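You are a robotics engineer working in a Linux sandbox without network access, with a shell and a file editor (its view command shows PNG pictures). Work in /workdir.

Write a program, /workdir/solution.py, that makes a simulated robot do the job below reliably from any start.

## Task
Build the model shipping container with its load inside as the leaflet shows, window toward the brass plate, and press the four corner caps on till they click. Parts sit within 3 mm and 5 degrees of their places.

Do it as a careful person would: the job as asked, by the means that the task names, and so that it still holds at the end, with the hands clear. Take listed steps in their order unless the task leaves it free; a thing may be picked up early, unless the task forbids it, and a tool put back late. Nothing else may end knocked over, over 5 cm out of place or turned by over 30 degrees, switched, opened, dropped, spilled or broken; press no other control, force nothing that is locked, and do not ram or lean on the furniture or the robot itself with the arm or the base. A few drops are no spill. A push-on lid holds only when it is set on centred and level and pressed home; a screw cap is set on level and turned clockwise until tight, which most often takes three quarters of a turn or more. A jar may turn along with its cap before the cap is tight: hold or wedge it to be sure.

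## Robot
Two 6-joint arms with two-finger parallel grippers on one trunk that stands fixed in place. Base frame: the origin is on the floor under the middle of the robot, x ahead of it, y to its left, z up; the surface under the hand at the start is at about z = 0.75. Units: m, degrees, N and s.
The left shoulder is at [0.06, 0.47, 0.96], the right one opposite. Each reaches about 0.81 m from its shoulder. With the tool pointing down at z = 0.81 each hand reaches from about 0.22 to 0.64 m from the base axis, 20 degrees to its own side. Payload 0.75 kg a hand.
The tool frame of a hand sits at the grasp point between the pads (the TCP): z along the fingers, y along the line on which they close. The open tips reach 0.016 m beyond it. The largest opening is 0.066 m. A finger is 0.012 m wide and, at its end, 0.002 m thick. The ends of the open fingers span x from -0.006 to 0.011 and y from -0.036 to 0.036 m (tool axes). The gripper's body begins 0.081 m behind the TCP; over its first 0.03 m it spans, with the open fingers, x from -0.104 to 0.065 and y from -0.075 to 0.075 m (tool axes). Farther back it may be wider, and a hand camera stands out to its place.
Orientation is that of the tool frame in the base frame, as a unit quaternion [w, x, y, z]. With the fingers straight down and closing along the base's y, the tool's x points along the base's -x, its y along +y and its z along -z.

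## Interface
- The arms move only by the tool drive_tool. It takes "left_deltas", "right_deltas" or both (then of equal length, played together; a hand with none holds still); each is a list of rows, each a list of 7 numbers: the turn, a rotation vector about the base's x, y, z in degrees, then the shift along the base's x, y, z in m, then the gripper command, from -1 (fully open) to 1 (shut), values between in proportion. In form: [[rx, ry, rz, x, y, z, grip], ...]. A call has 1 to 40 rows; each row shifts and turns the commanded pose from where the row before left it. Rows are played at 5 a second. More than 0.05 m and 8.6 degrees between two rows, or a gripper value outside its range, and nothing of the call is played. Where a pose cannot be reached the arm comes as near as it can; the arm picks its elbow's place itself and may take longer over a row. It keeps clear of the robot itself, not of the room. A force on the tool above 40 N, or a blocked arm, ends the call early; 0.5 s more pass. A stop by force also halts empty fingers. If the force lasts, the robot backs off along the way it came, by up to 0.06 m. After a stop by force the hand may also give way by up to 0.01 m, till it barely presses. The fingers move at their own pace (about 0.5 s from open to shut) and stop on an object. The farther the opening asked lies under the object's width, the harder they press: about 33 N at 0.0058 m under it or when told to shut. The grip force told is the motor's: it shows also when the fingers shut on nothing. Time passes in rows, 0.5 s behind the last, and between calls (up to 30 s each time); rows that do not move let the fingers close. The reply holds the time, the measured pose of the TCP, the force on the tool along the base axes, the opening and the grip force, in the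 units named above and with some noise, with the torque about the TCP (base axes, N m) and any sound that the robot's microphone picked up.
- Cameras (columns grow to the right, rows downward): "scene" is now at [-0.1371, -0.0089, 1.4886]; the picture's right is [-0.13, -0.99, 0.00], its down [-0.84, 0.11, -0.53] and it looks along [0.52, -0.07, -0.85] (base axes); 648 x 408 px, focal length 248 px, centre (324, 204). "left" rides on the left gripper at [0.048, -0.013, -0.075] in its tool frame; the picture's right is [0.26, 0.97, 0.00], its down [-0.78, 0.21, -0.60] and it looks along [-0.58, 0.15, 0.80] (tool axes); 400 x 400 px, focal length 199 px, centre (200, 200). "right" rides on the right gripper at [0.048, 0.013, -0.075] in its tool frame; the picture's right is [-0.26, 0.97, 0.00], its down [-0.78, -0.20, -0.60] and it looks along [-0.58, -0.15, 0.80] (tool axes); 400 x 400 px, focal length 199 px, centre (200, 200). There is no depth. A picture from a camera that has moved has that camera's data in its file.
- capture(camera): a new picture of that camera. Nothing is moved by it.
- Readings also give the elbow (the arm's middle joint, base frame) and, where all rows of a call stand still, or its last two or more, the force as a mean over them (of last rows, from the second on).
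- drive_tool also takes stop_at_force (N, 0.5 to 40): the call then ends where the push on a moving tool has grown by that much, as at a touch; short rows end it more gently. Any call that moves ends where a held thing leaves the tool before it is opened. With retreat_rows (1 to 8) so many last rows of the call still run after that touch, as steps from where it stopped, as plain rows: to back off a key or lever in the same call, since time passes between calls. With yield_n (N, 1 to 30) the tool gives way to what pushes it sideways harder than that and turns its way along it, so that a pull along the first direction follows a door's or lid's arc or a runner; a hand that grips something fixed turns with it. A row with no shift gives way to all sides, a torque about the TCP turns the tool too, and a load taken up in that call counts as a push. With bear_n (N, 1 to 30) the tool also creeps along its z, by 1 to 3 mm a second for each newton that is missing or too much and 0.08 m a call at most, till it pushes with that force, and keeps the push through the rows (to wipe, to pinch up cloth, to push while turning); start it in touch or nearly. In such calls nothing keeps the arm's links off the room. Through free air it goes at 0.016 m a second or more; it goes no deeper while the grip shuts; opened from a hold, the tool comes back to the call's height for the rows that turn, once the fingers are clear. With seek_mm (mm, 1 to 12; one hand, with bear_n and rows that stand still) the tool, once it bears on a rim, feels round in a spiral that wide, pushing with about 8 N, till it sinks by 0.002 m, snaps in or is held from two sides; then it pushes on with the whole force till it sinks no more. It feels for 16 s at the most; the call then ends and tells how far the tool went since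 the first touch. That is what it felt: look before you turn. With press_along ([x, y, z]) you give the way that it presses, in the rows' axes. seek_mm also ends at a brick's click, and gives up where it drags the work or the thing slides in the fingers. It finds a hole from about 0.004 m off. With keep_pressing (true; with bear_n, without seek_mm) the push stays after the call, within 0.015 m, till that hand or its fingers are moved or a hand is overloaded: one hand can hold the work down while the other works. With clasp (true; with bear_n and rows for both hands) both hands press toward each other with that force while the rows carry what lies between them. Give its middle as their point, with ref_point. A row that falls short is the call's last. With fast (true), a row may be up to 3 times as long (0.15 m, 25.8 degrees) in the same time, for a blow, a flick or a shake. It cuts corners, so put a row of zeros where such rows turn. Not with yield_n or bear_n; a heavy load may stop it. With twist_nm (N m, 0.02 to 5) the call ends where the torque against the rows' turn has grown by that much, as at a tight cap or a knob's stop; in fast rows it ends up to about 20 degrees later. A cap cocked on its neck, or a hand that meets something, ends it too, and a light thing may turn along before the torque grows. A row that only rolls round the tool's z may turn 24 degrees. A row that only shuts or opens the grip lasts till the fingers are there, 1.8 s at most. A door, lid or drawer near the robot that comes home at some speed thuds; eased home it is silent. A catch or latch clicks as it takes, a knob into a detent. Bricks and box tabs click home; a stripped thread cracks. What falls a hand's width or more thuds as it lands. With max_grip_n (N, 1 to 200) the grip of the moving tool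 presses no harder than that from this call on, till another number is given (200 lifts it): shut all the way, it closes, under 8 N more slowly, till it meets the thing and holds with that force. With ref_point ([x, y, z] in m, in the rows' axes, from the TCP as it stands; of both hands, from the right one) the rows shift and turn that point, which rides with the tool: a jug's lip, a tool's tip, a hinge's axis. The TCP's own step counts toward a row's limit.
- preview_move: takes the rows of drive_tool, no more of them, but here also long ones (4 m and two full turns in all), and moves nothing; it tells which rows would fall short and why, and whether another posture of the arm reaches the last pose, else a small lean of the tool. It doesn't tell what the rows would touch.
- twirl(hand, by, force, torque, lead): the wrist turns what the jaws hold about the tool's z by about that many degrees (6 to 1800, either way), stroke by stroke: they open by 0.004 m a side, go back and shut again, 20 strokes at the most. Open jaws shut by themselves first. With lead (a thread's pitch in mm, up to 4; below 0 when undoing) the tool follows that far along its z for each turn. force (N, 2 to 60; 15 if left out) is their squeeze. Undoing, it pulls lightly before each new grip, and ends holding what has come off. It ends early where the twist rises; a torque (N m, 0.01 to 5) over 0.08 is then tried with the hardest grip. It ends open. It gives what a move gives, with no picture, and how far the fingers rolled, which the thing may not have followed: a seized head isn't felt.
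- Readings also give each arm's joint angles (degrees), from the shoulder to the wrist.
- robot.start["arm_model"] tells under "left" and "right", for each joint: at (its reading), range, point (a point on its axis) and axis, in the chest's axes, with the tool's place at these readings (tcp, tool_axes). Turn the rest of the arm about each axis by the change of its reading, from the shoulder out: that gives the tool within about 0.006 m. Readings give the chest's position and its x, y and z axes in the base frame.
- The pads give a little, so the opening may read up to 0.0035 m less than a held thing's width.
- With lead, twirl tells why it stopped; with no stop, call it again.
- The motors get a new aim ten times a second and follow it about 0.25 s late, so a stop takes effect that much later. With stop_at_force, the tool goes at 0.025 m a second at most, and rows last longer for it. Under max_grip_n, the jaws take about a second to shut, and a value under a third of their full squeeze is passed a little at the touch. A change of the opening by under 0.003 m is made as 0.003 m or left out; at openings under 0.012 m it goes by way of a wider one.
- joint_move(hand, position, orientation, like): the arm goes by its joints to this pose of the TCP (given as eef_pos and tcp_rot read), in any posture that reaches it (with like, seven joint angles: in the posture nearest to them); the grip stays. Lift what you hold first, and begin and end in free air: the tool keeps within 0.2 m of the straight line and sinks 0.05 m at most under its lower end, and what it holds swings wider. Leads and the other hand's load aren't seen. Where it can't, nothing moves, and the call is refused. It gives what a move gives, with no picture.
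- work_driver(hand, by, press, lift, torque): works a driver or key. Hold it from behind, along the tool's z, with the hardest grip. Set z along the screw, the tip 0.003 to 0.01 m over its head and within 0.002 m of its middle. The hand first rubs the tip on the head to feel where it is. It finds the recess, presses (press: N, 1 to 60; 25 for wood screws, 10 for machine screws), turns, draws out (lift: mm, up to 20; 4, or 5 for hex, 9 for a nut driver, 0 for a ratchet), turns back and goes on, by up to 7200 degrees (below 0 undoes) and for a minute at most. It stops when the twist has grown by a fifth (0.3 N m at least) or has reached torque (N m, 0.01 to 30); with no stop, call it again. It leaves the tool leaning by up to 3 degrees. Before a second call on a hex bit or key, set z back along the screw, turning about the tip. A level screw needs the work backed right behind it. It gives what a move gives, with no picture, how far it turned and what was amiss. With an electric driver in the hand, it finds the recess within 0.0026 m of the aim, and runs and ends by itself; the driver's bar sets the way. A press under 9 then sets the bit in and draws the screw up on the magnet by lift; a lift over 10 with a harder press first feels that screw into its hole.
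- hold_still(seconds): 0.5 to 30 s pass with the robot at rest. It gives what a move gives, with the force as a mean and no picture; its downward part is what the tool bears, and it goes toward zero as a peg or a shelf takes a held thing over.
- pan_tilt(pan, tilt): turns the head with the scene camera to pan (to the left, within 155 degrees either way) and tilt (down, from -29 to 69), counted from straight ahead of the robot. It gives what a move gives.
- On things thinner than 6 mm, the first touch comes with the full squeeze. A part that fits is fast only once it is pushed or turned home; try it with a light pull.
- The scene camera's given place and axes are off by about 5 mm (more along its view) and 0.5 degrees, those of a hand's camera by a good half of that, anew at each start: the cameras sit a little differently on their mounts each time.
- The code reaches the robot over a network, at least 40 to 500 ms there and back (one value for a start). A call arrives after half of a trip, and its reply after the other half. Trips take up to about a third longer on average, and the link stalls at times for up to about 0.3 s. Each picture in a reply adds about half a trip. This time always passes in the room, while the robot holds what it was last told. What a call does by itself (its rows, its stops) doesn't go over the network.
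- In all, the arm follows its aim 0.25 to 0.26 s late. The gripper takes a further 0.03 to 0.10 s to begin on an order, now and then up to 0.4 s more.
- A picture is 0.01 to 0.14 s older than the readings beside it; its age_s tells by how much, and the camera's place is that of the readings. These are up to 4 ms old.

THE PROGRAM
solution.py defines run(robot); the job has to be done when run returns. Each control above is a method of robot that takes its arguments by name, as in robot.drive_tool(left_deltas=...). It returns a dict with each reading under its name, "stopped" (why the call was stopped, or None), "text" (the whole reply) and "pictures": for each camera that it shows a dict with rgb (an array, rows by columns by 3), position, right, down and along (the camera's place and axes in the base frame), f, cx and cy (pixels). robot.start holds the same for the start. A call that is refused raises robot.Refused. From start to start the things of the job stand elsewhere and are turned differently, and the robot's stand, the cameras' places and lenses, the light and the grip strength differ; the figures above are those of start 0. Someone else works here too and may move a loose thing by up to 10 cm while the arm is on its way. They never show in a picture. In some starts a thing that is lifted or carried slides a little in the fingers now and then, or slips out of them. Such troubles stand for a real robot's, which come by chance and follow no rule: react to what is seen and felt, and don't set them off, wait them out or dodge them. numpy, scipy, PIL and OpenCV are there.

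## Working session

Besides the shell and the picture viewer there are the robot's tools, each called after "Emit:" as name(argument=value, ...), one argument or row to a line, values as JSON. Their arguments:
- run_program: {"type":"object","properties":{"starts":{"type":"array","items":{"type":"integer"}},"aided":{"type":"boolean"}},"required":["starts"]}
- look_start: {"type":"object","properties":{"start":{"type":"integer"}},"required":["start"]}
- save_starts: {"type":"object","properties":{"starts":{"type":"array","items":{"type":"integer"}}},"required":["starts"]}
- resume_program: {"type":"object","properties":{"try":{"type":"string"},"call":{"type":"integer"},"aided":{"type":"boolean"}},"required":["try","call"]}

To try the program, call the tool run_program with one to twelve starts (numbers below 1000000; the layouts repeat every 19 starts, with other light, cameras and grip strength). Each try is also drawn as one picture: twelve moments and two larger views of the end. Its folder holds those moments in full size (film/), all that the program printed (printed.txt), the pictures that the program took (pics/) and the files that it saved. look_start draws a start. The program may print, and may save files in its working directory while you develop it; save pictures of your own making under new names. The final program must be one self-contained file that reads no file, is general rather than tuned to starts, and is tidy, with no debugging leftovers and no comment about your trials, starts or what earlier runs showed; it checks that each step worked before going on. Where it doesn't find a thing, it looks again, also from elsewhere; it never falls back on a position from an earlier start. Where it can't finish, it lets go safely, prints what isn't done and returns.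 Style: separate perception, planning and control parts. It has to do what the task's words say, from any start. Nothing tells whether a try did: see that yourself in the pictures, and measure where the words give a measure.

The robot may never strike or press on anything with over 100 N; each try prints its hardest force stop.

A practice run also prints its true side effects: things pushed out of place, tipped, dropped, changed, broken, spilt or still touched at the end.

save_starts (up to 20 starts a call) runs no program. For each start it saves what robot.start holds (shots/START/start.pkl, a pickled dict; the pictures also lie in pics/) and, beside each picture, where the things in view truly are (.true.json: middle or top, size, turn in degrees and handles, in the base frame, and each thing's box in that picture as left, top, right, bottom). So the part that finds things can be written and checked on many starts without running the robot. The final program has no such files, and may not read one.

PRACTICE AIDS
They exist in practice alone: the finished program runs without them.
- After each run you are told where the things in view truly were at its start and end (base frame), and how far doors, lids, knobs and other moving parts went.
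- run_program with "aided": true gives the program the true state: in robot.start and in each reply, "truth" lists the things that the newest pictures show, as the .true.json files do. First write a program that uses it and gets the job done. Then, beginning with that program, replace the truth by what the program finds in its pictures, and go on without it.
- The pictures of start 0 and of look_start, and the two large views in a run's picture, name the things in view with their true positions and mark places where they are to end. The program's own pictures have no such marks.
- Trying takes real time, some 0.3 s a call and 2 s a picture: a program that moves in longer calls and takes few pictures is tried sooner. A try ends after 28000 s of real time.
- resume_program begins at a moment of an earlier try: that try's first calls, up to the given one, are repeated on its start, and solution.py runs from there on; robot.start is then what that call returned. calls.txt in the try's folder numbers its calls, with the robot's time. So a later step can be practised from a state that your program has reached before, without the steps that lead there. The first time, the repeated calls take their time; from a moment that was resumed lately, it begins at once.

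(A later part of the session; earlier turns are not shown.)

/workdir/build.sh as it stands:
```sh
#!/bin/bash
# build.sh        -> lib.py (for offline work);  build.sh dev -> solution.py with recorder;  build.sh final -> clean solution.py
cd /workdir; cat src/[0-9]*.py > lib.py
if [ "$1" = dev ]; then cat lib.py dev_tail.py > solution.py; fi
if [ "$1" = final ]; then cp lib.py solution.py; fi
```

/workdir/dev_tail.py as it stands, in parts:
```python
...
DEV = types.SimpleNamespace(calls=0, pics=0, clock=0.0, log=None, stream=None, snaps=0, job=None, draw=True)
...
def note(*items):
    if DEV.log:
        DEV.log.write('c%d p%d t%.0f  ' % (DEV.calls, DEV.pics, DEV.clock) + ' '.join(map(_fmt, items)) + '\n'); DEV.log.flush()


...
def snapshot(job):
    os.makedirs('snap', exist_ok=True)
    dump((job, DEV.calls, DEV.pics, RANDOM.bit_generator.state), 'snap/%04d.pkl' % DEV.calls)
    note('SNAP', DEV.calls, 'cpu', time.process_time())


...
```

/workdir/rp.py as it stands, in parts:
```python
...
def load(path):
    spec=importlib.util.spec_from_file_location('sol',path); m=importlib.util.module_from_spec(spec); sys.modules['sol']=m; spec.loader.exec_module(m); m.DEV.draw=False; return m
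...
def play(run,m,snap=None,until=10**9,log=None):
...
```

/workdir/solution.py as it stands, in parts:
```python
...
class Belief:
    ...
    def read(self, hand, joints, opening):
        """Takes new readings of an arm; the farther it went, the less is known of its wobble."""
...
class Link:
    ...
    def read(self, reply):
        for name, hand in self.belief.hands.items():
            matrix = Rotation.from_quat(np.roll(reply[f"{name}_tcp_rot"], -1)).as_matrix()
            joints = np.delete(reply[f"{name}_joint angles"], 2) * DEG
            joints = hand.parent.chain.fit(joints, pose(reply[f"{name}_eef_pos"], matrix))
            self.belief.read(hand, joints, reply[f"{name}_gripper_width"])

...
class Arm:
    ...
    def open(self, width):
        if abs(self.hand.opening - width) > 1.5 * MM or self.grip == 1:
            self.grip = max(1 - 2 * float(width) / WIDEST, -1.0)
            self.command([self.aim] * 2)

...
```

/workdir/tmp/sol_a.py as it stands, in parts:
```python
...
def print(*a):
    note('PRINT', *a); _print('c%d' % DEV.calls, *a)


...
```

```bash
cd /workdir && cat src/50_picture.py
```

```text
# ======================================================================================
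# Perception: pictures
# ======================================================================================

def convex_hides(corners, eye, points, margin):
    """Whether the hull of the corners, grown by the margin, lies between the eye and each point."""
    planes = ConvexHull(corners).equations
    height, slope = planes[:, :3] @ eye + planes[:, 3] - margin, (points - eye) @ planes[:, :3].T
    crossing = -height / np.where(np.abs(slope) < 1e-12, 1e-12, slope)
    enter = np.where(slope < 0, crossing, 0).max(1)
    return np.where(slope >= 0, crossing, 1).min(1).clip(max=1) > np.maximum(enter, 0)


def shrunk(image, size):
    return cv2.erode(image, np.ones((size, size), np.uint8), borderValue=0)


class Picture:
    """One picture with the frame of its camera, its edges and its colours."""

    # For each colour: the middle and the spread of log(red/green), log(blue/green) and log(brightness),
    # all counted from those of the table top.
    COLOURS = {
        "table": ((0, 0.03, 0), (0.05, 0.08, 0.55)),
        "wood": ((0.19, -0.25, -0.2), (0.05, 0.1, 0.5)),
        "plinth": ((0.17, -0.05, -0.8), (0.15, 0.15, 0.45)),
        "green": ((-0.75, -0.4, -0.5), (0.3, 0.2, 0.8)),
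        "red": ((1.15, 0, -0.2), (0.3, 0.18, 0.7)),
        "orange": ((0.7, -0.7, 0.05), (0.2, 0.35, 0.3)),
        "blue": ((-0.28, 0.55, -0.7), (0.25, 0.17, 0.8)),
        "sky": ((-0.16, 0.25, 0), (0.09, 0.07, 0.45)),
        "white": ((0.01, 0.11, 0.1), (0.04, 0.045, 0.35)),
        "ivory": ((0.09, 0.03, -0.1), (0.045, 0.06, 0.45)),
        "yellow": ((0.22, -1.2, -0.1), (0.12, 0.45, 0.8)),
    }

    def __init__(self, data, camera, hand=None):
        self.rgb, self.camera, self.hand = np.asarray(data["rgb"], np.uint8), camera, hand
        self.focal, self.centre = data["f"], np.array([data["cx"], data["cy"]]) - 0.55
        self.size = np.array(self.rgb.shape[1::-1])
        self.fingers, self.cache, self.white, self.mount = [], {}, None, np.eye(4)
        self.pose, self.free = camera.pose, shrunk(np.ones(self.rgb.shape[:2], np.uint8), 7)
        if hand:
            self.joints, self.opening = hand.parent.joints, hand.opening
            self.mask_fingers()

    def mask_fingers(self):
        """Marks what the fingers hide, anew whenever the camera's mount is known better."""
        if self.hand and norm(self.mount[:3, 3] - self.camera.local[:3, 3]) > 0.5 * MM:
            self.mount, self.cache = self.camera.local, {}
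            self.fingers = [apply(inverse(self.mount), corners) for corners in finger_corners(self.opening)]
            free = np.ones(self.rgb.shape[:2], np.uint8)
            for corners in self.fingers:
                cv2.fillConvexPoly(free, cv2.convexHull(np.int32(self.pixels(corners).clip(-9000, 9000))), 0)
            self.free = shrunk(free, 7)

    def pixels(self, seen):
        """The pixels of points given in the camera's frame."""
        return self.focal * seen[..., :2] / np.maximum(seen[..., 2:], 2 * MM) + self.centre

    def project(self, points):
        return self.pixels(apply(inverse(self.pose), points))

    def covers(self, middles, radius):
        """Whether balls of that radius reach into the picture, near enough to be made out."""
        seen = apply(inverse(self.pose), middles)
        inside = (np.abs(seen[:, :2]) < seen[:, 2:] * self.size / 2 / self.focal + radius).all(1)
        return inside & (norm(seen, 1) < (0.45 + radius if self.hand else 2))

    def lookup(self, image, points):
        """An image's values at the pixels of these points of the base frame, and whether each is in view."""
        column, row = np.int32(self.project(points) + 0.5).clip(0, self.size - 1).T
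        return image[row, column], self.free[row, column]

    def shows(self, points):
        return self.covers(points, 0) * self.lookup(self.free, points)[1].astype(float)

    def cached(self, key, make):
        """An image that is made once and kept in whole hundredths."""
        if key not in self.cache:
            self.cache[key] = np.int8(np.rint(100 * make()).clip(-127, 127))
        return self.cache[key]

    @functools.lru_cache(maxsize=2)
    def smooth(self):
        return cv2.GaussianBlur(np.float32(self.rgb) / 255, (0, 0), 0.6)

    @functools.lru_cache(maxsize=2)
    def tints(self):
        logs = np.log(self.smooth() + 0.02)
        return np.dstack([logs[..., 0] - logs[..., 1], logs[..., 2] - logs[..., 1],
                          np.maximum(np.maximum(logs[..., 0], logs[..., 1]), logs[..., 2])])

    def table_tint(self):
        """The tint of the table top: the commonest pale colour where the table should be."""
        grid = np.mgrid[0.28:0.62:0.008, -0.45:0.45:0.008, TABLE:TABLE + 1].reshape(3, -1).T
        tints, seen = self.lookup(self.tints(), grid)
        tints = tints[(seen > 0) & (np.abs(tints[:, :2] + 0.08) < 0.25).all(1) & (tints[:, 2] > -1.3)]
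        if len(tints) < 60:
            return None
        near = cKDTree(tints[:, :2]).query_ball_point(tints[::5, :2], 0.03)
        return np.median(tints[max(near, key=len)], 0)

    def colour(self, name):
        """How well each pixel fits the colour, from 0 to 100."""
        def make():
            middle, width = np.float32(self.COLOURS[name])
            away = ((self.tints() - np.float32(self.white + middle)) / width) ** 2 @ np.float32([1, 1, 1]) / 3
            return 1 / (1 + away * away * away)
        return self.cached(name, make)

    def ridges(self, blur):
        """Thin edges as doubled directions, so that both senses of an edge add up, blurred by so many pixels."""
        def thin():
            image = np.sqrt(self.smooth())
            dx, dy = cv2.Sobel(image, -1, 1, 0) / 8, cv2.Sobel(image, -1, 0, 1) / 8
            field = np.dstack([(dy * dy - dx * dx).sum(2), -2 * (dx * dy).sum(2)])
            power = norm(field, 2) + 1e-9
            crest = power / cv2.dilate(power, np.ones((3, 3), np.uint8))
            return field * (crest * self.free / (power + 0.02 ** 2))[..., None]

        def blurred():
            return cv2.GaussianBlur(np.float32(self.cached("thin", thin)), (0, 0), blur) * (0.5 + blur) / 100
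        return self.cached(blur, blurred)

    def profiles(self, pixels, normals, reach):
        """The contrast across edges, in half pixels out to the reach on either side."""
        steps = np.arange(-reach - 1, reach + 1.1, 0.5)
        across = pixels[:, None] + steps[:, None] * normals[:, None]
        colours = 0
        for along in (-1.5, 0, 1.5):
            spots = np.float32(across + along * normals[:, None, ::-1] * (1, -1))
            colours = colours + cv2.remap(self.smooth(), spots, None, cv2.INTER_CUBIC) / 3
        return steps[1:-1], norm(colours[:, 2:] - colours[:, :-2], 2), colours.mean((1, 2))


class Trace:
    """The visible edge points of a thing in a picture, and how far from them the picture's edges lie."""

    def __init__(self, picture, thing, others):
        self.picture, self.thing = picture, thing
        place, shape = thing.pose, thing.shape
        eye = apply(inverse(place), picture.pose[:3, 3])
        pixel = max(norm(eye - shape.middle) - shape.radius / 2, 0.05) / picture.focal
        marks, pieces = shape.edges(eye, int(np.clip(round(4 * pixel / shape.STEP), 1, 8)))
        self.points, self.tangents, self.pieces = marks[:, 0], marks[:, 1], pieces
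        self.locate()
        self.keep((self.seen[:, 2] > 0.02) & (self.length > 0.2)
                  & (np.abs(self.pixels - picture.size / 2) < picture.size / 2 - 6).all(1))
        self.keep(~shape.hides(eye, self.points))
        for corners in picture.fingers:
            margin = 0.3 * MM if thing.parent is picture.hand else 1.5 * MM
            self.keep(~convex_hides(corners, np.zeros(3), self.seen, margin))
        for other in others:
            if other is not thing and len(self.points):
                back = inverse(other.pose) @ place
                there, points = apply(back, eye), apply(back, self.points)
                if self.passes(there - other.shape.middle, points - there, other.shape.radius):
                    self.keep(~other.solid.hides(there, points, -0.5 * MM))
        self.crowded = np.zeros(len(self.points))
        self.fit, self.pixel = 0.0, pixel

    @staticmethod
    def passes(start, rays, radius):
        share = (-(rays @ start) / (rays ** 2).sum(1)).clip(0, 1)
        return (norm(start + share[:, None] * rays, 1) < radius + 2 * MM).any()

    def keep(self, chosen):
        for name in ("points", "tangents", "pieces", "seen", "pixels", "normals", "length", "rows"):
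            setattr(self, name, getattr(self, name)[chosen])

    def locate(self):
        """Projects the points, and works out how a twist of the thing moves them across their edges."""
        view = inverse(self.picture.pose) @ self.thing.pose
        self.seen = apply(view, self.points)
        depth = np.maximum(self.seen[:, 2:], 2 * MM)
        slopes, along = self.seen[:, :2] / depth, self.tangents @ view[:3, :3].T
        along = along[:, :2] - slopes * along[:, 2:]
        self.length = norm(along, 1) + 1e-9
        self.pixels = self.picture.pixels(self.seen)
        self.normals = along[:, ::-1] * (-1, 1) / self.length[:, None]
        pull = np.c_[self.normals, -(self.normals * slopes).sum(1)] @ view[:3, :3] * self.picture.focal / depth
        self.rows = np.c_[np.cross(self.points, pull), pull]

    def match(self, reach):
        """The offset to the best edge within reach of each point, and how clear that edge is."""
        steps, contrast, level = self.picture.profiles(self.pixels, self.normals, reach)
        clear = contrast / (0.02 + 0.06 * level[:, None])
        peak = (contrast[:, 1:-1] >= contrast[:, :-2]) & (contrast[:, 1:-1] > contrast[:, 2:])
        merit = peak * np.minimum(clear[:, 1:-1], 2) * np.exp(-1.4 * (steps[1:-1] / reach) ** 2)
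        best, each = merit.argmax(1) + 1, np.arange(len(merit))
        before, top, after = (contrast[each, best + shift] for shift in (-1, 0, 1))
        offsets = steps[best] + 0.25 * np.clip((after - before) / np.maximum(2 * top - before - after, 1e-9), -1, 1)
        return offsets, peak.any(1) * np.clip(1.5 * clear[each, best] - 0.5, 0, 1)

    def measure(self, reach):
        """The information on the thing's twist, and the pull on it. Points of one piece share an error."""
        self.locate()
        self.offsets, self.clarity = self.match(reach)
        self.fit = np.mean(self.clarity * (np.abs(self.offsets) < 0.8 + 0.3 * MM / self.pixel))
        weights = self.clarity / (1 + (self.offsets / (0.3 * reach)) ** 2) ** 2 / 0.4 ** 2
        members = self.pieces == np.unique(self.pieces)[:, None]
        shared = 0.2 ** 2 + (0.12 * MM / self.pixel) ** 2 + 0.8 ** 2 * (members @ self.crowded) / members.sum(1)
        totals = (members * weights) @ np.c_[self.rows, self.offsets]
        both = self.rows.T @ (weights[:, None] * np.c_[self.rows, self.offsets])
        both -= totals[:, :6].T @ (totals / (members @ weights + 1 / shared)[:, None])
        return self.thing, both[:, :6], both[:, 6]


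def mark_crowded(traces):
    """Marks points that have a parallel edge so near that the two blur together."""
    pixels, normals = (np.vstack([getattr(trace, name) for trace in traces]) for name in ("pixels", "normals"))
    first, second = cKDTree(pixels).query_pairs(4.0, output_type="ndarray").T
    gap = np.abs(((pixels[first] - pixels[second]) * normals[first]).sum(1))
    near = (np.abs((normals[first] * normals[second]).sum(1)) > 0.95) & (gap > 0.5) & (gap < 2.8)
    crowded = np.zeros(len(pixels))
    crowded[first[near]] = crowded[second[near]] = 1
    for trace, part in zip(traces, np.split(crowded, np.cumsum([len(trace.points) for trace in traces]))):
        trace.crowded = part
```

```bash
cd /workdir && python3 - <<'E'
s=open('dev_tail.py').read()
s=s.replace("    note('SNAP', DEV.calls,","    __import__('ctypes').CDLL('libc.so.6').malloc_trim(0)\n    note('SNAP', DEV.calls,")
open('dev_tail.py','w').write(s)
E
./build.sh dev && cp solution.py tmp/sol018.py && rm -rf src_018 && cp -r src src_018
```

```text
(no output)
```

Emit:
run_program(
  starts=[20,21,22,23,24,25,26,27,28,29,30,32],
  aided=true,
)

```text
start 20: the program ran to its end; ended at 1686 s after 778 calls; force stops 0; side effects: none; picture: runs/018_start20/film.png
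truly, at the start (base frame, m): model plinth middle [0.491, -0.066, 0.811], turned 5.0 degrees; model pallet middle [0.404, 0.358, 0.77], turned 13.0 degrees; model pallet middle [0.352, 0.245, 0.77], turned 51.0 degrees; model pallet middle [0.453, -0.212, 0.768], turned 40.0 degrees; model fruit bin middle [0.307, 0.098, 0.766], turned -20.0 degrees; model fruit bin middle [0.438, -0.346, 0.778], turned -90.0 degrees; model marble block middle [0.438, -0.432, 0.785], turned -90.0 degrees; model drum middle [0.375, -0.279, 0.786], turned 145.0 degrees; corner post middle [0.458, 0.358, 0.804], turned -90.0 degrees; corner post middle [0.508, -0.45, 0.804], turned -90.0 degrees; corner post middle [0.458, 0.305, 0.804], turned -90.0 degrees; corner post middle [0.508, -0.38, 0.804], turned -90.0 degrees; long ribbed wall middle [0.608, -0.35, 0.796], turned -90.0 degrees; short ribbed wall middle [0.458, 0.17, 0.796], turned -90.0 degrees; door panel middle [0.508, -0.275, 0.796], turned -90.0 degrees; window panel middle [0.558, -0.35, 0.796], turned -90.0 degrees
truly, at the end (base frame, m): model plinth middle [0.41, -0.067, 0.811], turned -26.0 degrees; corner post middle [0.327, 0.021, 0.815], turned -115.0 degrees; corner post middle [0.531, -0.077, 0.815], turned -26.0 degrees; corner post middle [0.29, -0.057, 0.815], turned -115.0 degrees; corner post middle [0.493, -0.155, 0.815], turned -26.0 degrees; long ribbed wall middle [0.429, -0.028, 0.815], turned 154.0 degrees; short ribbed wall middle [0.308, -0.019, 0.815], turned -115.0 degrees; window panel middle [0.392, -0.106, 0.815], turned 154.0 degrees; container roof middle [0.41, -0.067, 0.869], turned -26.0 degrees; corner cap middle [0.327, 0.02, 0.87], turned -125.0 degrees; corner cap middle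 [0.289, -0.057, 0.87], turned 7.0 degrees; corner cap middle [0.493, -0.155, 0.87], turned 31.0 degrees; corner cap middle [0.53, -0.077, 0.87], turned 63.0 degrees; right model board middle [0.478, -0.35, 0.763], turned -90.0 degrees; left model board middle [0.478, 0.25, 0.763], turned -90.0 degrees
c480 Trouble: the right arm was stopped (stopped in row 11 (right hand): the held thing left the tool; the commanded pose is now the measured one).
c778 The container is built.
calls 778 pics 190 clock 1686.3 cpu 98

start 21: the program ran to its end; ended at 5666 s after 2056 calls; force stops 0; side effects: none; picture: runs/018_start21/film.png
truly, at the start (base frame, m): model plinth middle [0.5, 0.018, 0.811], turned 22.0 degrees; model pallet middle [0.367, 0.463, 0.768], turned -59.0 degrees; model pallet middle [0.333, 0.296, 0.77], turned -171.0 degrees; model pallet middle [0.425, -0.163, 0.77], turned -78.0 degrees; model fruit bin middle [0.558, 0.255, 0.778], turned -175.0 degrees; model fruit bin middle [0.438, -0.246, 0.778], turned -90.0 degrees; model marble block middle [0.441, -0.304, 0.785], turned 98.0 degrees; model drum middle [0.36, -0.158, 0.786], turned -90.0 degrees; corner post middle [0.425, 0.443, 0.804], turned -83.0 degrees; corner post middle [0.508, -0.35, 0.804], turned -90.0 degrees; corner post middle [0.432, 0.39, 0.804], turned -83.0 degrees; corner post middle [0.508, -0.28, 0.804], turned -90.0 degrees; long ribbed wall middle [0.608, -0.25, 0.796], turned -90.0 degrees; short ribbed wall middle [0.449, 0.256, 0.796], turned -83.0 degrees; door panel middle [0.508, -0.175, 0.796], turned -90.0 degrees; window panel middle [0.558, -0.25, 0.796], turned -90.0 degrees
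truly, at the end (base frame, m): model plinth middle [0.397, -0.05, 0.811], turned 6.0 degrees; model pallet middle [0.367, 0.463, 0.768], turned -59.0 degrees; model pallet middle [0.374, 0.246, 0.77], turned -179.0 degrees; model pallet middle [0.461, -0.042, 0.776], turned -84.0 degrees; model fruit bin middle [0.558, 0.255, 0.778], turned -175.0 degrees; model fruit bin middle [0.437, -0.249, 0.778], turned -89.0 degrees; model marble block middle [0.441, -0.306, 0.785], turned 98.0 degrees; model drum middle [0.358, -0.162, 0.786], turned -89.0 degrees; corner post middle [0.425, 0.443, 0.804], turned -83.0 degrees; corner post middle [0.508, -0.351, 0.804], turned -89.0 degrees; corner post middle [0.432, 0.39, 0.804], turned -83.0 degrees; corner post middle [0.507, -0.281, 0.804], turned -89.0 degrees; long ribbed wall middle [0.607, -0.25, 0.796], turned -89.0 degrees; short ribbed wall middle [0.449, 0.256, 0.796], turned -83.0 degrees; door panel middle [0.506, -0.177, 0.796], turned -89.0 degrees; window panel middle [0.557, -0.251, 0.796], turned -89.0 degrees
c639 Trouble: the right arm was stopped (stopped in row 12 (right hand): the held thing left the tool; the commanded pose is now the measured one).
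c792 Trouble: no grip brings the pallet to its place.
c795 Trouble: no grip brings the pallet to its place.
c797 Trouble: no grip brings the pallet to its place.
c799 Trouble: no grip brings the pallet to its place.
c950 Trying again, as the pallet does not go in.
c1087 Trouble: the model has been moved.
c1177 Trying again, as the pallet does not go in.
c1190 Trouble: the model has been moved.
c1299 Trying again, as the pallet does not go in.
c1305 Trouble: the right arm was stopped (stopped in row 6 (right hand): the held thing left the tool; the commanded pose is now the measured one).
c1501 Trying again, as the model has been moved.
c1524 Trouble: the pallet sits badly in the fingers.
c1984 Trying again, as the model has been moved.
c2002 Trouble: the pallet sits badly in the fingers.
c2056 Not done: pallet, pallet, bin, marble block, drum, bin, post, post, post, post, short wall, long wall, window, door, roof, cap, cap, cap, cap.
calls 2056 pics 764 clock 5666.2 cpu 474

start 22: the program ran to its end; ended at 1779 s after 696 calls; force stops 0; side effects: none; picture: runs/018_start22/film.png
truly, at the start (base frame, m): model plinth middle [0.462, -0.141, 0.811], turned -85.0 degrees; model pallet middle [0.346, 0.258, 0.77], turned -123.0 degrees; model pallet middle [0.328, 0.154, 0.77], turned -90.0 degrees; model pallet middle [0.396, -0.346, 0.77], turned -94.0 degrees; model fruit bin middle [0.313, 0.085, 0.778], turned 88.0 degrees; model fruit bin middle [0.379, -0.422, 0.778], turned 73.0 degrees; model marble block middle [0.396, -0.491, 0.785], turned 24.0 degrees; model drum middle [0.331, -0.339, 0.786], turned -153.0 degrees; corner post middle [0.408, 0.258, 0.804], turned -90.0 degrees; corner post middle [0.451, -0.543, 0.804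], turned -94.0 degrees; corner post middle [0.408, 0.205, 0.804], turned -90.0 degrees; corner post middle [0.457, -0.473, 0.804], turned -94.0 degrees; long ribbed wall middle [0.559, -0.451, 0.796], turned -94.0 degrees; short ribbed wall middle [0.408, 0.07, 0.796], turned -90.0 degrees; door panel middle [0.464, -0.369, 0.796], turned -94.0 degrees; window panel middle [0.509, -0.447, 0.796], turned -94.0 degrees
truly, at the end (base frame, m): model plinth middle [0.317, -0.131, 0.811], turned -94.0 degrees; model pallet middle [0.317, -0.131, 0.776], turned 87.0 degrees; model pallet middle [0.321, -0.067, 0.776], turned -94.0 degrees; model pallet middle [0.313, -0.194, 0.776], turned -4.0 degrees; model fruit bin middle [0.321, -0.068, 0.795], turned 176.0 degrees; model marble block middle [0.317, -0.131, 0.802], turned 87.0 degrees; corner post middle [0.268, -0.241, 0.815], turned -1.0 degrees; corner post middle [0.281, -0.016, 0.815], turned 176.0 degrees; corner post middle [0.353, -0.246, 0.815], turned -94.0 degrees; door panel middle [0.31, -0.243, 0.815], turned 176.0 degrees; window panel middle [0.275, -0.128, 0.815], turned -94.0 degrees; container roof middle [0.317, -0.13, 0.869], turned -94.0 degrees; corner cap middle [0.281, -0.015, 0.87], turned 100.0 degrees; corner cap middle [0.353, -0.246, 0.87], turned -25.0 degrees; corner cap middle [0.267, -0.241, 0.87], turned -169.0 degrees; corner cap middle [0.367, -0.021, 0.87], turned 177.0 degrees
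c696 The container is built.
calls 696 pics 176 clock 1778.9 cpu 95

start 23: the program ran to its end; ended at 1652 s after 780 calls; force stops 1, the hardest at 64 N; side effects: none; picture: runs/018_start23/film.png
truly, at the start (base frame, m): model plinth middle [0.512, -0.059, 0.811], turned -95.0 degrees; model pallet middle [0.413, 0.346, 0.77], turned 84.0 degrees; model pallet middle [0.524, 0.139, 0.77], turned 122.0 degrees; model pallet middle [0.438, -0.258, 0.77], turned -90.0 degrees; model fruit bin middle [0.345, 0.151, 0.778], turned -77.0 degrees; model fruit bin middle [0.438, -0.346, 0.778], turned -90.0 degrees; model marble block middle [0.438, -0.432, 0.785], turned -90.0 degrees; model drum middle [0.279, -0.245, 0.768], turned -87.0 degrees; corner post middle [0.463, 0.358, 0.804], turned -94.0 degrees; corner post middle [0.508, -0.45, 0.804], turned -90.0 degrees; corner post middle [0.46, 0.306, 0.804], turned -94.0 degrees; corner post middle [0.508, -0.38, 0.804], turned -90.0 degrees; long ribbed wall middle [0.608, -0.35, 0.796], turned -90.0 degrees; short ribbed wall middle [0.451, 0.171, 0.796], turned -94.0 degrees; door panel middle [0.508, -0.275, 0.796], turned -90.0 degrees; window panel middle [0.558, -0.35, 0.796], turned -90.0 degrees
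truly, at the end (base frame, m): model plinth middle [0.378, -0.036, 0.811], turned -96.0 degrees; model pallet middle [0.378, -0.036, 0.776], turned -6.0 degrees; model pallet middle [0.384, 0.027, 0.776], turned 84.0 degrees; model pallet middle [0.371, -0.1, 0.776], turned -6.0 degrees; model fruit bin middle [0.384, 0.026, 0.795], turned -6.0 degrees; model marble block middle [0.377, -0.036, 0.802], turned -6.0 degrees; model drum middle [0.371, -0.099, 0.803], turned 57.0 degrees; corner post middle [0.347, 0.08, 0.815], turned 174.0 degrees; corner post middle [0.324, -0.144, 0.815], turned -5.0 degrees; window panel middle [0.336, -0.032, 0.815], turned -96.0 degrees; container roof middle [0.378, -0.036, 0.869], turned 84.0 degrees; corner cap middle [0.432, 0.072, 0.87], turned -27.0 degrees; corner cap middle [0.409, -0.153, 0.87], turned 113.0 degrees; corner cap middle [0.347, 0.081, 0.87], turned 101.0 degrees; corner cap middle [0.324, -0.144, 0.87], turned -16.0 degrees; right model board middle [0.478, -0.35, 0.763], turned -90.0 degrees
c79 While sliding the plinth, the right arm was stopped (stopped in row 6 (right hand): the force on the tool passed its limit at 64 N (the readings are from after the stop); the commanded pose is now the measured one).
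c780 The container is built.
calls 780 pics 185 clock 1652.1 cpu 110

start 24: the program ran to its end; ended at 1620 s after 719 calls; force stops 0; side effects: none; picture: runs/018_start24/film.png
truly, at the start (base frame, m): model plinth middle [0.443, -0.156, 0.811], turned -18.0 degrees; model pallet middle [0.309, 0.227, 0.77], turned 147.0 degrees; model pallet middle [0.287, 0.124, 0.77], turned 173.0 degrees; model pallet middle [0.414, -0.377, 0.77], turned -100.0 degrees; model fruit bin middle [0.361, 0.022, 0.778], turned 27.0 degrees; model fruit bin middle [0.395, -0.449, 0.778], turned -89.0 degrees; model marble block middle [0.417, -0.557, 0.785], turned -143.0 degrees; model drum middle [0.242, -0.334, 0.768], turned -91.0 degrees; corner post middle [0.421, 0.239, 0.804], turned -93.0 degrees; corner post middle [0.467, -0.551, 0.804], turned -89.0 degrees; corner post middle [0.418, 0.186, 0.804], turned -93.0 degrees; corner post middle [0.466, -0.481, 0.804], turned -89.0 degrees; long ribbed wall middle [0.565, -0.45, 0.796], turned -89.0 degrees; short ribbed wall middle [0.41, 0.051, 0.796], turned -93.0 degrees; door panel middle [0.464, -0.376, 0.796], turned -89.0 degrees; window panel middle [0.515, -0.451, 0.796], turned -89.0 degrees
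truly, at the end (base frame, m): model plinth middle [0.354, -0.074, 0.811], turned -15.0 degrees; corner post middle [0.234, -0.087, 0.815], turned -9.0 degrees; corner post middle [0.255, -0.004, 0.815], turned 170.0 degrees; short ribbed wall middle [0.244, -0.045, 0.815], turned -105.0 degrees; container roof middle [0.354, -0.074, 0.869], turned -15.0 degrees; corner cap middle [0.255, -0.004, 0.87], turned 158.0 degrees; corner cap middle [0.474, -0.06, 0.87], turned 85.0 degrees; corner cap middle [0.452, -0.144, 0.87], turned -79.0 degrees; corner cap middle [0.234, -0.087, 0.87], turned 32.0 degrees; right model board middle [0.438, -0.452, 0.763], turned -89.0 degrees
c719 The container is built.
calls 719 pics 179 clock 1620.4 cpu 139

start 25: the program ran to its end; ended at 1804 s after 772 calls; force stops 0; side effects: none; picture: runs/018_start25/film.png
truly, at the start (base frame, m): model plinth middle [0.464, -0.118, 0.811], turned 2.0 degrees; model pallet middle [0.322, 0.263, 0.77], turned 52.0 degrees; model pallet middle [0.329, 0.168, 0.77], turned -76.0 degrees; model pallet middle [0.367, -0.31, 0.766], turned -89.0 degrees; model fruit bin middle [0.309, 0.074, 0.778], turned -177.0 degrees; model fruit bin middle [0.406, -0.423, 0.778], turned -163.0 degrees; model marble block middle [0.388, -0.532, 0.785], turned -90.0 degrees; model drum middle [0.282, -0.344, 0.786], turned -157.0 degrees; corner post middle [0.419, 0.254, 0.804], turned -90.0 degrees; corner post middle [0.458, -0.55, 0.804], turned -90.0 degrees; corner post middle [0.42, 0.201, 0.804], turned -90.0 degrees; corner post middle [0.458, -0.48, 0.804], turned -90.0 degrees; long ribbed wall middle [0.558, -0.45, 0.796], turned -90.0 degrees; short ribbed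 wall middle [0.42, 0.066, 0.796], turned -90.0 degrees; door panel middle [0.458, -0.375, 0.796], turned -90.0 degrees; window panel middle [0.508, -0.45, 0.796], turned -90.0 degrees
truly, at the end (base frame, m): model plinth middle [0.364, -0.075, 0.811], turned -19.0 degrees; corner post middle [0.244, -0.08, 0.815], turned 161.0 degrees; corner post middle [0.486, -0.07, 0.815], turned -19.0 degrees; corner post middle [0.271, 0.002, 0.815], turned 162.0 degrees; long ribbed wall middle [0.379, -0.034, 0.815], turned 161.0 degrees; short ribbed wall middle [0.258, -0.04, 0.815], turned -108.0 degrees; container roof middle [0.364, -0.076, 0.869], turned 161.0 degrees; corner cap middle [0.271, 0.002, 0.87], turned -143.0 degrees; corner cap middle [0.458, -0.152, 0.87], turned 33.0 degrees; corner cap middle [0.485, -0.07, 0.87], turned -7.0 degrees; corner cap middle [0.244, -0.08, 0.87], turned 134.0 degrees; right model board middle [0.429, -0.45, 0.763], turned -90.0 degrees
c772 The container is built.
calls 772 pics 189 clock 1803.9 cpu 104

start 26: the program ran to its end; ended at 1675 s after 737 calls; force stops 0; side effects: none; picture: runs/018_start26/film.png
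truly, at the start (base frame, m): model plinth middle [0.491, -0.009, 0.811], turned -4.0 degrees; model pallet middle [0.34, 0.338, 0.767], turned -99.0 degrees; model pallet middle [0.404, 0.218, 0.77], turned -76.0 degrees; model pallet middle [0.438, -0.258, 0.77], turned -90.0 degrees; model fruit bin middle [0.311, 0.133, 0.772], turned 66.0 degrees; model fruit bin middle [0.438, -0.346, 0.778], turned -90.0 degrees; model marble block middle [0.442, -0.408, 0.785], turned 113.0 degrees; model drum middle [0.278, -0.279, 0.768], turned 87.0 degrees; corner post middle [0.479, 0.35, 0.804], turned -95.0 degrees; corner post middle [0.508, -0.45, 0.804], turned -90.0 degrees; corner post middle [0.475, 0.297, 0.804], turned -95.0 degrees; corner post middle [0.508, -0.38, 0.804], turned -90.0 degrees; long ribbed wall middle [0.608, -0.35, 0.796], turned -90.0 degrees; short ribbed wall middle [0.464, 0.162, 0.796], turned -95.0 degrees; door panel middle [0.508, -0.275, 0.796], turned -90.0 degrees; window panel middle [0.558, -0.35, 0.796], turned -90.0 degrees
truly, at the end (base frame, m): model plinth middle [0.405, -0.049, 0.811], turned -19.0 degrees; corner post middle [0.284, -0.052, 0.815], turned 160.0 degrees; corner post middle [0.526, -0.045, 0.815], turned -111.0 degrees; corner post middle [0.312, 0.029, 0.815], turned -111.0 degrees; corner post middle [0.497, -0.127, 0.815], turned -19.0 degrees; long ribbed wall middle [0.419, -0.007, 0.815], turned 161.0 degrees; short ribbed wall middle [0.298, -0.011, 0.815], turned -109.0 degrees; window panel middle [0.39, -0.09, 0.815], turned 161.0 degrees; container roof middle [0.404, -0.049, 0.869], turned -19.0 degrees; corner cap middle [0.312, 0.029, 0.87], turned -98.0 degrees; corner cap middle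 [0.498, -0.126, 0.87], turned -15.0 degrees; corner cap middle [0.284, -0.052, 0.87], turned 144.0 degrees; corner cap middle [0.526, -0.045, 0.87], turned 93.0 degrees; right model board middle [0.48, -0.35, 0.763], turned -90.0 degrees; left model board middle [0.491, 0.24, 0.763], turned -95.0 degrees
c514 Trouble: the long wall does not sit right.
c737 The container is built.
calls 737 pics 194 clock 1675.0 cpu 126

start 27: the program ran to its end; ended at 1600 s after 725 calls; force stops 0; side effects: none; picture: runs/018_start27/film.png
truly, at the start (base frame, m): model plinth middle [0.501, -0.056, 0.811], turned 14.0 degrees; model pallet middle [0.325, 0.355, 0.77], turned 15.0 degrees; model pallet middle [0.364, 0.249, 0.77], turned -88.0 degrees; model pallet middle [0.438, -0.275, 0.77], turned 176.0 degrees; model fruit bin middle [0.339, 0.118, 0.778], turned -10.0 degrees; model fruit bin middle [0.438, -0.346, 0.778], turned -90.0 degrees; model marble block middle [0.438, -0.432, 0.785], turned -90.0 degrees; model drum middle [0.285, -0.397, 0.768], turned -87.0 degrees; corner post middle [0.441, 0.355, 0.804], turned -88.0 degrees; corner post middle [0.508, -0.45, 0.804], turned -90.0 degrees; corner post middle [0.443, 0.302, 0.804], turned -88.0 degrees; corner post middle [0.508, -0.38, 0.804], turned -90.0 degrees; long ribbed wall middle [0.608, -0.35, 0.796], turned -90.0 degrees; short ribbed wall middle [0.446, 0.167, 0.796], turned -88.0 degrees; door panel middle [0.508, -0.275, 0.796], turned -90.0 degrees; window panel middle [0.558, -0.35, 0.796], turned -90.0 degrees
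truly, at the end (base frame, m): model plinth middle [0.411, -0.068, 0.811], turned -11.0 degrees; corner post middle [0.292, -0.09, 0.815], turned 168.0 degrees; corner post middle [0.53, -0.047, 0.815], turned 78.0 degrees; corner post middle [0.308, -0.005, 0.815], turned 171.0 degrees; long ribbed wall middle [0.419, -0.025, 0.815], turned 169.0 degrees; short ribbed wall middle [0.3, -0.048, 0.815], turned -101.0 degrees; container roof middle [0.411, -0.069, 0.869], turned 169.0 degrees; corner cap middle [0.308, -0.005, 0.87], turned -114.0 degrees; corner cap middle [0.53, -0.047, 0.87], turned -177.0 degrees; corner cap middle [0.292, -0.089, 0.87], turned 167.0 degrees; right model board middle [0.478, -0.35, 0.763], turned -90.0 degrees; left model board middle [0.464, 0.248, 0.763], turned -88.0 degrees
c725 The container is built.
calls 725 pics 185 clock 1600.1 cpu 105

start 28: the program ran to its end; ended at 1827 s after 854 calls; force stops 0; side effects: none; picture: runs/018_start28/film.png
truly, at the start (base frame, m): model plinth middle [0.493, -0.15, 0.811], turned -90.0 degrees; model pallet middle [0.35, 0.234, 0.77], turned -25.0 degrees; model pallet middle [0.378, 0.154, 0.77], turned -90.0 degrees; model pallet middle [0.318, -0.31, 0.766], turned 114.0 degrees; model fruit bin middle [0.318, 0.055, 0.775], turned 37.0 degrees; model fruit bin middle [0.425, -0.465, 0.778], turned 92.0 degrees; model marble block middle [0.432, -0.554, 0.785], turned 27.0 degrees; model drum middle [0.375, -0.386, 0.786], turned -93.0 degrees; corner post middle [0.458, 0.258, 0.804], turned -90.0 degrees; corner post middle [0.508, -0.55, 0.804], turned -90.0 degrees; corner post middle [0.458, 0.205, 0.804], turned -90.0 degrees; corner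 post middle [0.508, -0.48, 0.804], turned -90.0 degrees; long ribbed wall middle [0.608, -0.45, 0.796], turned -90.0 degrees; short ribbed wall middle [0.458, 0.07, 0.796], turned -90.0 degrees; door panel middle [0.508, -0.375, 0.796], turned -90.0 degrees; window panel middle [0.558, -0.45, 0.796], turned -90.0 degrees
truly, at the end (base frame, m): model plinth middle [0.36, -0.115, 0.811], turned -95.0 degrees; model pallet middle [0.365, -0.051, 0.776], turned 85.0 degrees; model pallet middle [0.36, -0.116, 0.776], turned 175.0 degrees; model pallet middle [0.354, -0.179, 0.776], turned -5.0 degrees; model fruit bin middle [0.366, -0.052, 0.795], turned 86.0 degrees; model marble block middle [0.36, -0.116, 0.802], turned 85.0 degrees; model drum middle [0.355, -0.178, 0.803], turned -68.0 degrees; corner post middle [0.327, 0.001, 0.815], turned 175.0 degrees; corner post middle [0.307, -0.225, 0.815], turned -7.0 degrees; corner post middle [0.393, -0.232, 0.815], turned -97.0 degrees; door panel middle [0.35, -0.228, 0.815], turned 176.0 degrees; window panel middle [0.318, -0.112, 0.815], turned -95.0 degrees; container roof middle [0.36, -0.116, 0.869], turned -95.0 degrees; corner cap middle [0.313, -0.437, 0.758], turned -93.0 degrees; corner cap middle [0.385, -0.469, 0.769], turned 180.0 degrees; corner cap middle [0.316, -0.524, 0.758], turned 84.0 degrees
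c228 Trouble: the pallet does not sit right.
c372 Trying again, as the pallet does not go in.
c835 Trouble: the door does not sit right.
c841 Trouble: no grip brings the door to its place.
c843 Trouble: no grip brings the door to its place.
c845 Trouble: no grip brings the door to its place.
c847 Trouble: no grip brings the door to its place.
c849 Trouble: no grip brings the door to its place.
c851 Trouble: no grip brings the door to its place.
c854 Not done: door, cap, cap, cap, cap.
calls 854 pics 217 clock 1826.5 cpu 107

start 29: the program ran to its end; ended at 2088 s after 898 calls; force stops 0; side effects: none; picture: runs/018_start29/film.png
truly, at the start (base frame, m): model plinth middle [0.505, 0.055, 0.811], turned -97.0 degrees; model pallet middle [0.335, 0.431, 0.769], turned 66.0 degrees; model pallet middle [0.356, 0.335, 0.77], turned -23.0 degrees; model pallet middle [0.434, -0.154, 0.77], turned -88.0 degrees; model fruit bin middle [0.57, 0.268, 0.778], turned 83.0 degrees; model fruit bin middle [0.456, -0.253, 0.778], turned 93.0 degrees; model marble block middle [0.462, -0.33, 0.785], turned -60.0 degrees; model drum middle [0.354, -0.218, 0.786], turned -125.0 degrees; corner post middle [0.469, 0.457, 0.804], turned -91.0 degrees; corner post middle [0.512, -0.343, 0.804], turned -88.0 degrees; corner post middle [0.468, 0.404, 0.804], turned -91.0 degrees; corner post middle [0.509, -0.273, 0.804], turned -88.0 degrees; long ribbed wall middle [0.608, -0.239, 0.796], turned -88.0 degrees; short ribbed wall middle [0.466, 0.269, 0.796], turned -91.0 degrees; door panel middle [0.505, -0.168, 0.796], turned -88.0 degrees; window panel middle [0.558, -0.241, 0.796], turned -88.0 degrees
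truly, at the end (base frame, m): model plinth middle [0.363, 0.026, 0.811], turned -98.0 degrees; model pallet middle [0.363, 0.026, 0.776], turned -98.0 degrees; model pallet middle [0.371, 0.089, 0.776], turned -98.0 degrees; model pallet middle [0.355, -0.037, 0.776], turned -8.0 degrees; model fruit bin middle [0.371, 0.089, 0.795], turned 172.0 degrees; model marble block middle [0.364, 0.027, 0.802], turned -8.0 degrees; model drum middle [0.355, -0.037, 0.803], turned -109.0 degrees; corner post middle [0.335, 0.144, 0.815], turned -98.0 degrees; corner post middle [0.305, -0.08, 0.815], turned -4.0 degrees; window panel middle [0.32, 0.032, 0.815], turned -98.0 degrees; container roof middle [0.362, 0.027, 0.869], turned 82.0 degrees; corner cap middle [0.335, 0.144, 0.87], turned 98.0 degrees; corner cap middle [0.321, -0.327, 0.757], turned 42.0 degrees; corner cap middle [0.305, -0.08, 0.87], turned 46.0 degrees; corner cap middle [0.421, 0.132, 0.87], turned -83.0 degrees; left model board middle [0.489, 0.349, 0.763], turned -91.0 degrees
c568 Trouble: the long wall does not sit right.
c897 A cap is nowhere to be seen.
c898 Not done: cap.
calls 898 pics 260 clock 2088.2 cpu 115

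start 30: the program ran to its end; ended at 1642 s after 761 calls; force stops 0; side effects: none; picture: runs/018_start30/film.png
truly, at the start (base frame, m): model plinth middle [0.526, -0.05, 0.811], turned 57.0 degrees; model pallet middle [0.359, 0.374, 0.77], turned -2.0 degrees; model pallet middle [0.378, 0.254, 0.77], turned -90.0 degrees; model pallet middle [0.422, -0.267, 0.77], turned -89.0 degrees; model fruit bin middle [0.313, 0.107, 0.772], turned -49.0 degrees; model fruit bin middle [0.423, -0.355, 0.778], turned -89.0 degrees; model marble block middle [0.425, -0.441, 0.785], turned -89.0 degrees; model drum middle [0.344, -0.288, 0.786], turned 109.0 degrees; corner post middle [0.458, 0.358, 0.804], turned -90.0 degrees; corner post middle [0.495, -0.458, 0.804], turned -89.0 degrees; corner post middle [0.458, 0.305, 0.804], turned -90.0 degrees; corner post middle [0.494, -0.388, 0.804], turned -89.0 degrees; long ribbed wall middle [0.593, -0.356, 0.796], turned -89.0 degrees; short ribbed wall middle [0.458, 0.17, 0.796], turned -90.0 degrees; door panel middle [0.492, -0.283, 0.796], turned -89.0 degrees; window panel middle [0.543, -0.357, 0.796], turned -89.0 degrees
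truly, at the end (base frame, m): model plinth middle [0.402, -0.04, 0.811], turned -16.0 degrees; corner post middle [0.305, 0.034, 0.815], turned -106.0 degrees; corner post middle [0.282, -0.049, 0.815], turned 163.0 degrees; corner post middle [0.522, -0.03, 0.815], turned 162.0 degrees; long ribbed wall middle [0.414, 0.002, 0.815], turned 164.0 degrees; short ribbed wall middle [0.293, -0.008, 0.815], turned -106.0 degrees; container roof middle [0.402, -0.04, 0.869], turned -16.0 degrees; corner cap middle [0.305, 0.033, 0.87], turned -6.0 degrees; corner cap middle [0.281, -0.049, 0.87], turned 86.0 degrees; corner cap middle [0.498, -0.113, 0.87], turned -140.0 degrees; corner cap middle [0.522, -0.03, 0.87], turned -62.0 degrees; right model board middle [0.466, -0.358, 0.763], turned -89.0 degrees; left model board middle [0.478, 0.25, 0.763], turned -90.0 degrees
c761 The container is built.
calls 761 pics 185 clock 1642.2 cpu 91

start 32: the program did not end by itself; ended at 591 s after 264 calls; force stops 0; side effects: none; picture: runs/018_start32/film.png
truly, at the start (base frame, m): model plinth middle [0.492, -0.058, 0.811], turned -93.0 degrees; model pallet middle [0.33, 0.322, 0.768], turned -113.0 degrees; model pallet middle [0.325, 0.206, 0.769], turned 64.0 degrees; model pallet middle [0.337, -0.313, 0.77], turned -70.0 degrees; model fruit bin middle [0.306, 0.111, 0.772], turned 126.0 degrees; model fruit bin middle [0.438, -0.346, 0.778], turned -90.0 degrees; model marble block middle [0.43, -0.433, 0.785], turned 83.0 degrees; model drum middle [0.373, -0.172, 0.768], turned 3.0 degrees; corner post middle [0.466, 0.343, 0.804], turned -93.0 degrees; corner post middle [0.508, -0.45, 0.804], turned -90.0 degrees; corner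 post middle [0.463, 0.29, 0.804], turned -93.0 degrees; corner post middle [0.508, -0.38, 0.804], turned -90.0 degrees; long ribbed wall middle [0.608, -0.35, 0.796], turned -90.0 degrees; short ribbed wall middle [0.456, 0.156, 0.796], turned -93.0 degrees; door panel middle [0.508, -0.275, 0.796], turned -90.0 degrees; window panel middle [0.558, -0.35, 0.796], turned -90.0 degrees
truly, at the end (base frame, m): model plinth middle [0.412, -0.056, 0.811], turned -65.0 degrees; model pallet middle [0.413, -0.057, 0.776], turned 25.0 degrees; model pallet middle [0.385, 0.002, 0.776], turned 25.0 degrees; model pallet middle [0.439, -0.114, 0.776], turned -65.0 degrees; model fruit bin middle [0.306, 0.111, 0.772], turned 126.0 degrees; model fruit bin middle [0.385, 0.002, 0.795], turned -65.0 degrees; model marble block middle [0.413, -0.057, 0.802], turned 115.0 degrees; model drum middle [0.368, -0.175, 0.768], turned 7.0 degrees; corner post middle [0.466, 0.343, 0.804], turned -93.0 degrees; corner post middle [0.508, -0.45, 0.804], turned -90.0 degrees; corner post middle [0.463, 0.29, 0.804], turned -93.0 degrees; corner post middle [0.508, -0.38, 0.804], turned -90.0 degrees; long ribbed wall middle [0.608, -0.35, 0.796], turned -90.0 degrees; short ribbed wall middle [0.456, 0.155, 0.796], turned -93.0 degrees; door panel middle [0.508, -0.275, 0.796], turned -90.0 degrees; window panel middle [0.558, -0.35, 0.796], turned -90.0 degrees
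c158 Trouble: the right arm was stopped (stopped in row 10 (right hand): the held thing left the tool; the commanded pose is now the measured one).
```

```bash
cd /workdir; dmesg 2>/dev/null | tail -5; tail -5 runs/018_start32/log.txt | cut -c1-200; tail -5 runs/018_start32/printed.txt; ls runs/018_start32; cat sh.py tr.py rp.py
```

```text
c264 p83 t591    saw r drum:0.80/72 1
c264 p83 t591    saw r drum:0.34/58 1
c264 p83 t591    saw r drum:0.94/85 1
c264 p83 t591    saw r drum:0.93/58 1
c264 p83 t591  found drum 1.095 0.931 [ 0.369 -0.175  0.768] 89.948
c158 Trouble: the right arm was stopped (stopped in row 10 (right hand): the held thing left the tool; the commanded pose is now the measured one).
calls.txt
film
film.png
log.txt
ov
pics
printed.txt
snap
solution.py
stream.pkl
"""sh.py run from to : log lines (no saw) ; sh.py run ov n n n : montage"""
import sys,re
run=sys.argv[1]
if sys.argv[2] in('ov','raw'):
    import cv2,numpy as np,glob
    ns=[int(n) for n in sys.argv[3:]]
    ims=[cv2.resize(cv2.imread(f'runs/{run}/ov/{n:03d}.jpg'),(600,600),interpolation=cv2.INTER_AREA) for n in ns]
    for im,n in zip(ims,ns): cv2.putText(im,str(n),(5,590),0,.8,(255,255,255),2)
    w=3 if len(ims)>4 else 2 if len(ims)==4 else len(ims); ims+=[ims[0]*0]*(-len(ims)%w)
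    cv2.imwrite('tmp/a.png',np.vstack([np.hstack(ims[i:i+w]) for i in range(0,len(ims),w)]))
else:
    a,b=int(sys.argv[2]),int(sys.argv[3]); full=len(sys.argv)>4
    for l in open(f'runs/{run}/log.txt'):
        m=re.match(r'c(\d+) ',l)
        if m and a<=int(m[1])<=b and (full or not re.search(r' saw |moved\?|SNAP',l)): print(re.sub(r' +',' ',l.rstrip())[:170])
"""tr.py run from to [name] : readings and truth"""
from rp import *
S=stream(sys.argv[1]); a,b=int(sys.argv[2]),int(sys.argv[3]); hand=sys.argv[4]; name=sys.argv[5] if len(sys.argv)>5 else None; last=None
for c,ctl,kw,r,t in S:
    if a<=c<=b:
        if 'left_eef_pos' in r: print(c,'t%.1f'%r['clock'],ctl[:5],len(kw.get(hand+'_deltas',[])),(np.array(r[hand+'_eef_pos'])*1000).round(1),r[hand+'_contact_force'],r[hand+'_gripper_width'],r[hand+'_finger_force'],(r['stopped'] or '')[:60])
        elif name and t:
            o=[(x['centre'],x['yaw'],x['tilt']) for x in t if name in x['name']]; print(c,'   ',[x for x in o if x not in (last or [])]); last=(last or [])+o
"""replay a recorded run through the solution.py that made it (or another file)"""
import os; os.environ['OMP_NUM_THREADS']='1'
import pickle, sys, numpy as np, cv2, importlib.util
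np.set_printoptions(suppress=True,linewidth=220,precision=2)
def stream(run):
    out=[]; f=open(f'/workdir/runs/{run}/stream.pkl','rb')
    while True:
        try: out.append(pickle.load(f))
        except EOFError: return out
def load(path):
    spec=importlib.util.spec_from_file_location('sol',path); m=importlib.util.module_from_spec(spec); sys.modules['sol']=m; spec.loader.exec_module(m); m.DEV.draw=False; return m
class Done(BaseException): pass
def pic(p): return dict(p,rgb=cv2.imdecode(p['rgb'],-1))
class Replay:
    class Refused(Exception): pass
    def __init__(self,S,m,until=10**9): self.S={s[0]:s for s in S}; self.m=m; self.start=S[0][3]; self.until=until
    def __getattr__(self,control):
        def call(**kw):
            n=self.m.DEV.calls
            if n>self.until or n not in self.S: raise Done()
            _,c,k,r,t=self.S[n]
            if c!=control: print('diverged at',n,c,control); raise Done()
            return dict(r,pictures={a:pic(p) for a,p in r['pictures'].items()})
        return call
def play(run,m,snap=None,until=10**9,log=None):
    S=stream(run); robot=m.Recorder(Replay(S,m,until)); m.DEV.log=log; m.snapshot=lambda job:None
    try:
        if snap:
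            job,m.DEV.calls,m.DEV.pics,m.RANDOM.bit_generator.state=m.undump(f'/workdir/runs/{run}/snap/{snap:04d}.pkl',robot); m.DEV.job=job
        else:
            job=m.DEV.job=m.Job(robot); job.prepare()
        job.build()
    except Done: pass
    return job
```

```bash
cd /workdir && ls -la --time-style=full-iso runs/018_start32/ runs/018_start32/snap | cut -c23-; tail -3 runs/018_start32/calls.txt | cut -c1-200; cat > tmp/d4.py <<'E'
import sys,resource,time; sys.path.insert(0,'/workdir')
from rp import *
import glob
m=load('/workdir/tmp/sol018.py')
snap=int(sorted(glob.glob('/workdir/runs/018_start32/snap/*'))[-1][-8:-4])
class L:
    def write(s,x):
        if ' saw ' not in x: print('%.0fs %dMB'%(time.process_time(),resource.getrusage(0).ru_maxrss/1e3),x.rstrip()[:200])
    def flush(s): pass
job=play('018_start32',m,snap,log=L())
print(time.process_time(),resource.getrusage(0).ru_maxrss/1e3)
E
timeout 300 python3 tmp/d4.py
```

```text
ent     4096 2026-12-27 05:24:38.883370419 +0000 .
ent     4096 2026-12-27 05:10:13.895338805 +0000 ..
ent     5660 1970-01-01 00:00:00.000000000 +0000 calls.txt
ent     4096 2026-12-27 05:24:38.851370418 +0000 film
ent  1526153 1970-01-01 00:00:00.000000000 +0000 film.png
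ent    22145 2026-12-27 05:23:58.679368950 +0000 log.txt
ent     4096 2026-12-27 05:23:57.695368914 +0000 ov
ent     4096 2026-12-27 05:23:57.566066246 +0000 pics
ent      148 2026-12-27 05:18:30.271356947 +0000 printed.txt
ent     4096 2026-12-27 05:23:28.559367849 +0000 snap
ent   154087 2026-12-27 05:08:55.941971157 +0000 solution.py
ent 22829243 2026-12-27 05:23:57.583368910 +0000 stream.pkl



nt    4096 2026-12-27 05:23:28.559367849 +0000 .
nt    4096 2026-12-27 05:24:38.883370419 +0000 ..
nt 2102672 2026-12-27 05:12:33.759343917 +0000 0049.pkl
nt 2105660 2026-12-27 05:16:41.134317329 +0000 0123.pkl
nt 2106210 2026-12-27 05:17:54.615601180 +0000 0145.pkl
nt 2107393 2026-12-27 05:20:30.927361357 +0000 0198.pkl
nt 2108100 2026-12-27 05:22:08.196317255 +0000 0231.pkl
nt 2108651 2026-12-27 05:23:28.561595695 +0000 0257.pkl
262 585.1 s capture
263 590.6 s drive_tool
264 590.6 s capture
1s 130MB c257 p80 t0  === FILL drum [0.064 0.    0.029] plinth [ 0.41 -0.06 -1.14]
3s 161MB c264 p83 t591  found drum 1.095 0.931 [ 0.369 -0.175  0.768] 89.948
17s 1028MB c264 p83 t591  plan direct 3.189
17s 1028MB c264 p83 t591  move drum right [ 0.369 -0.175  0.768] 89.948 True
17.677989575 1028.72
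```

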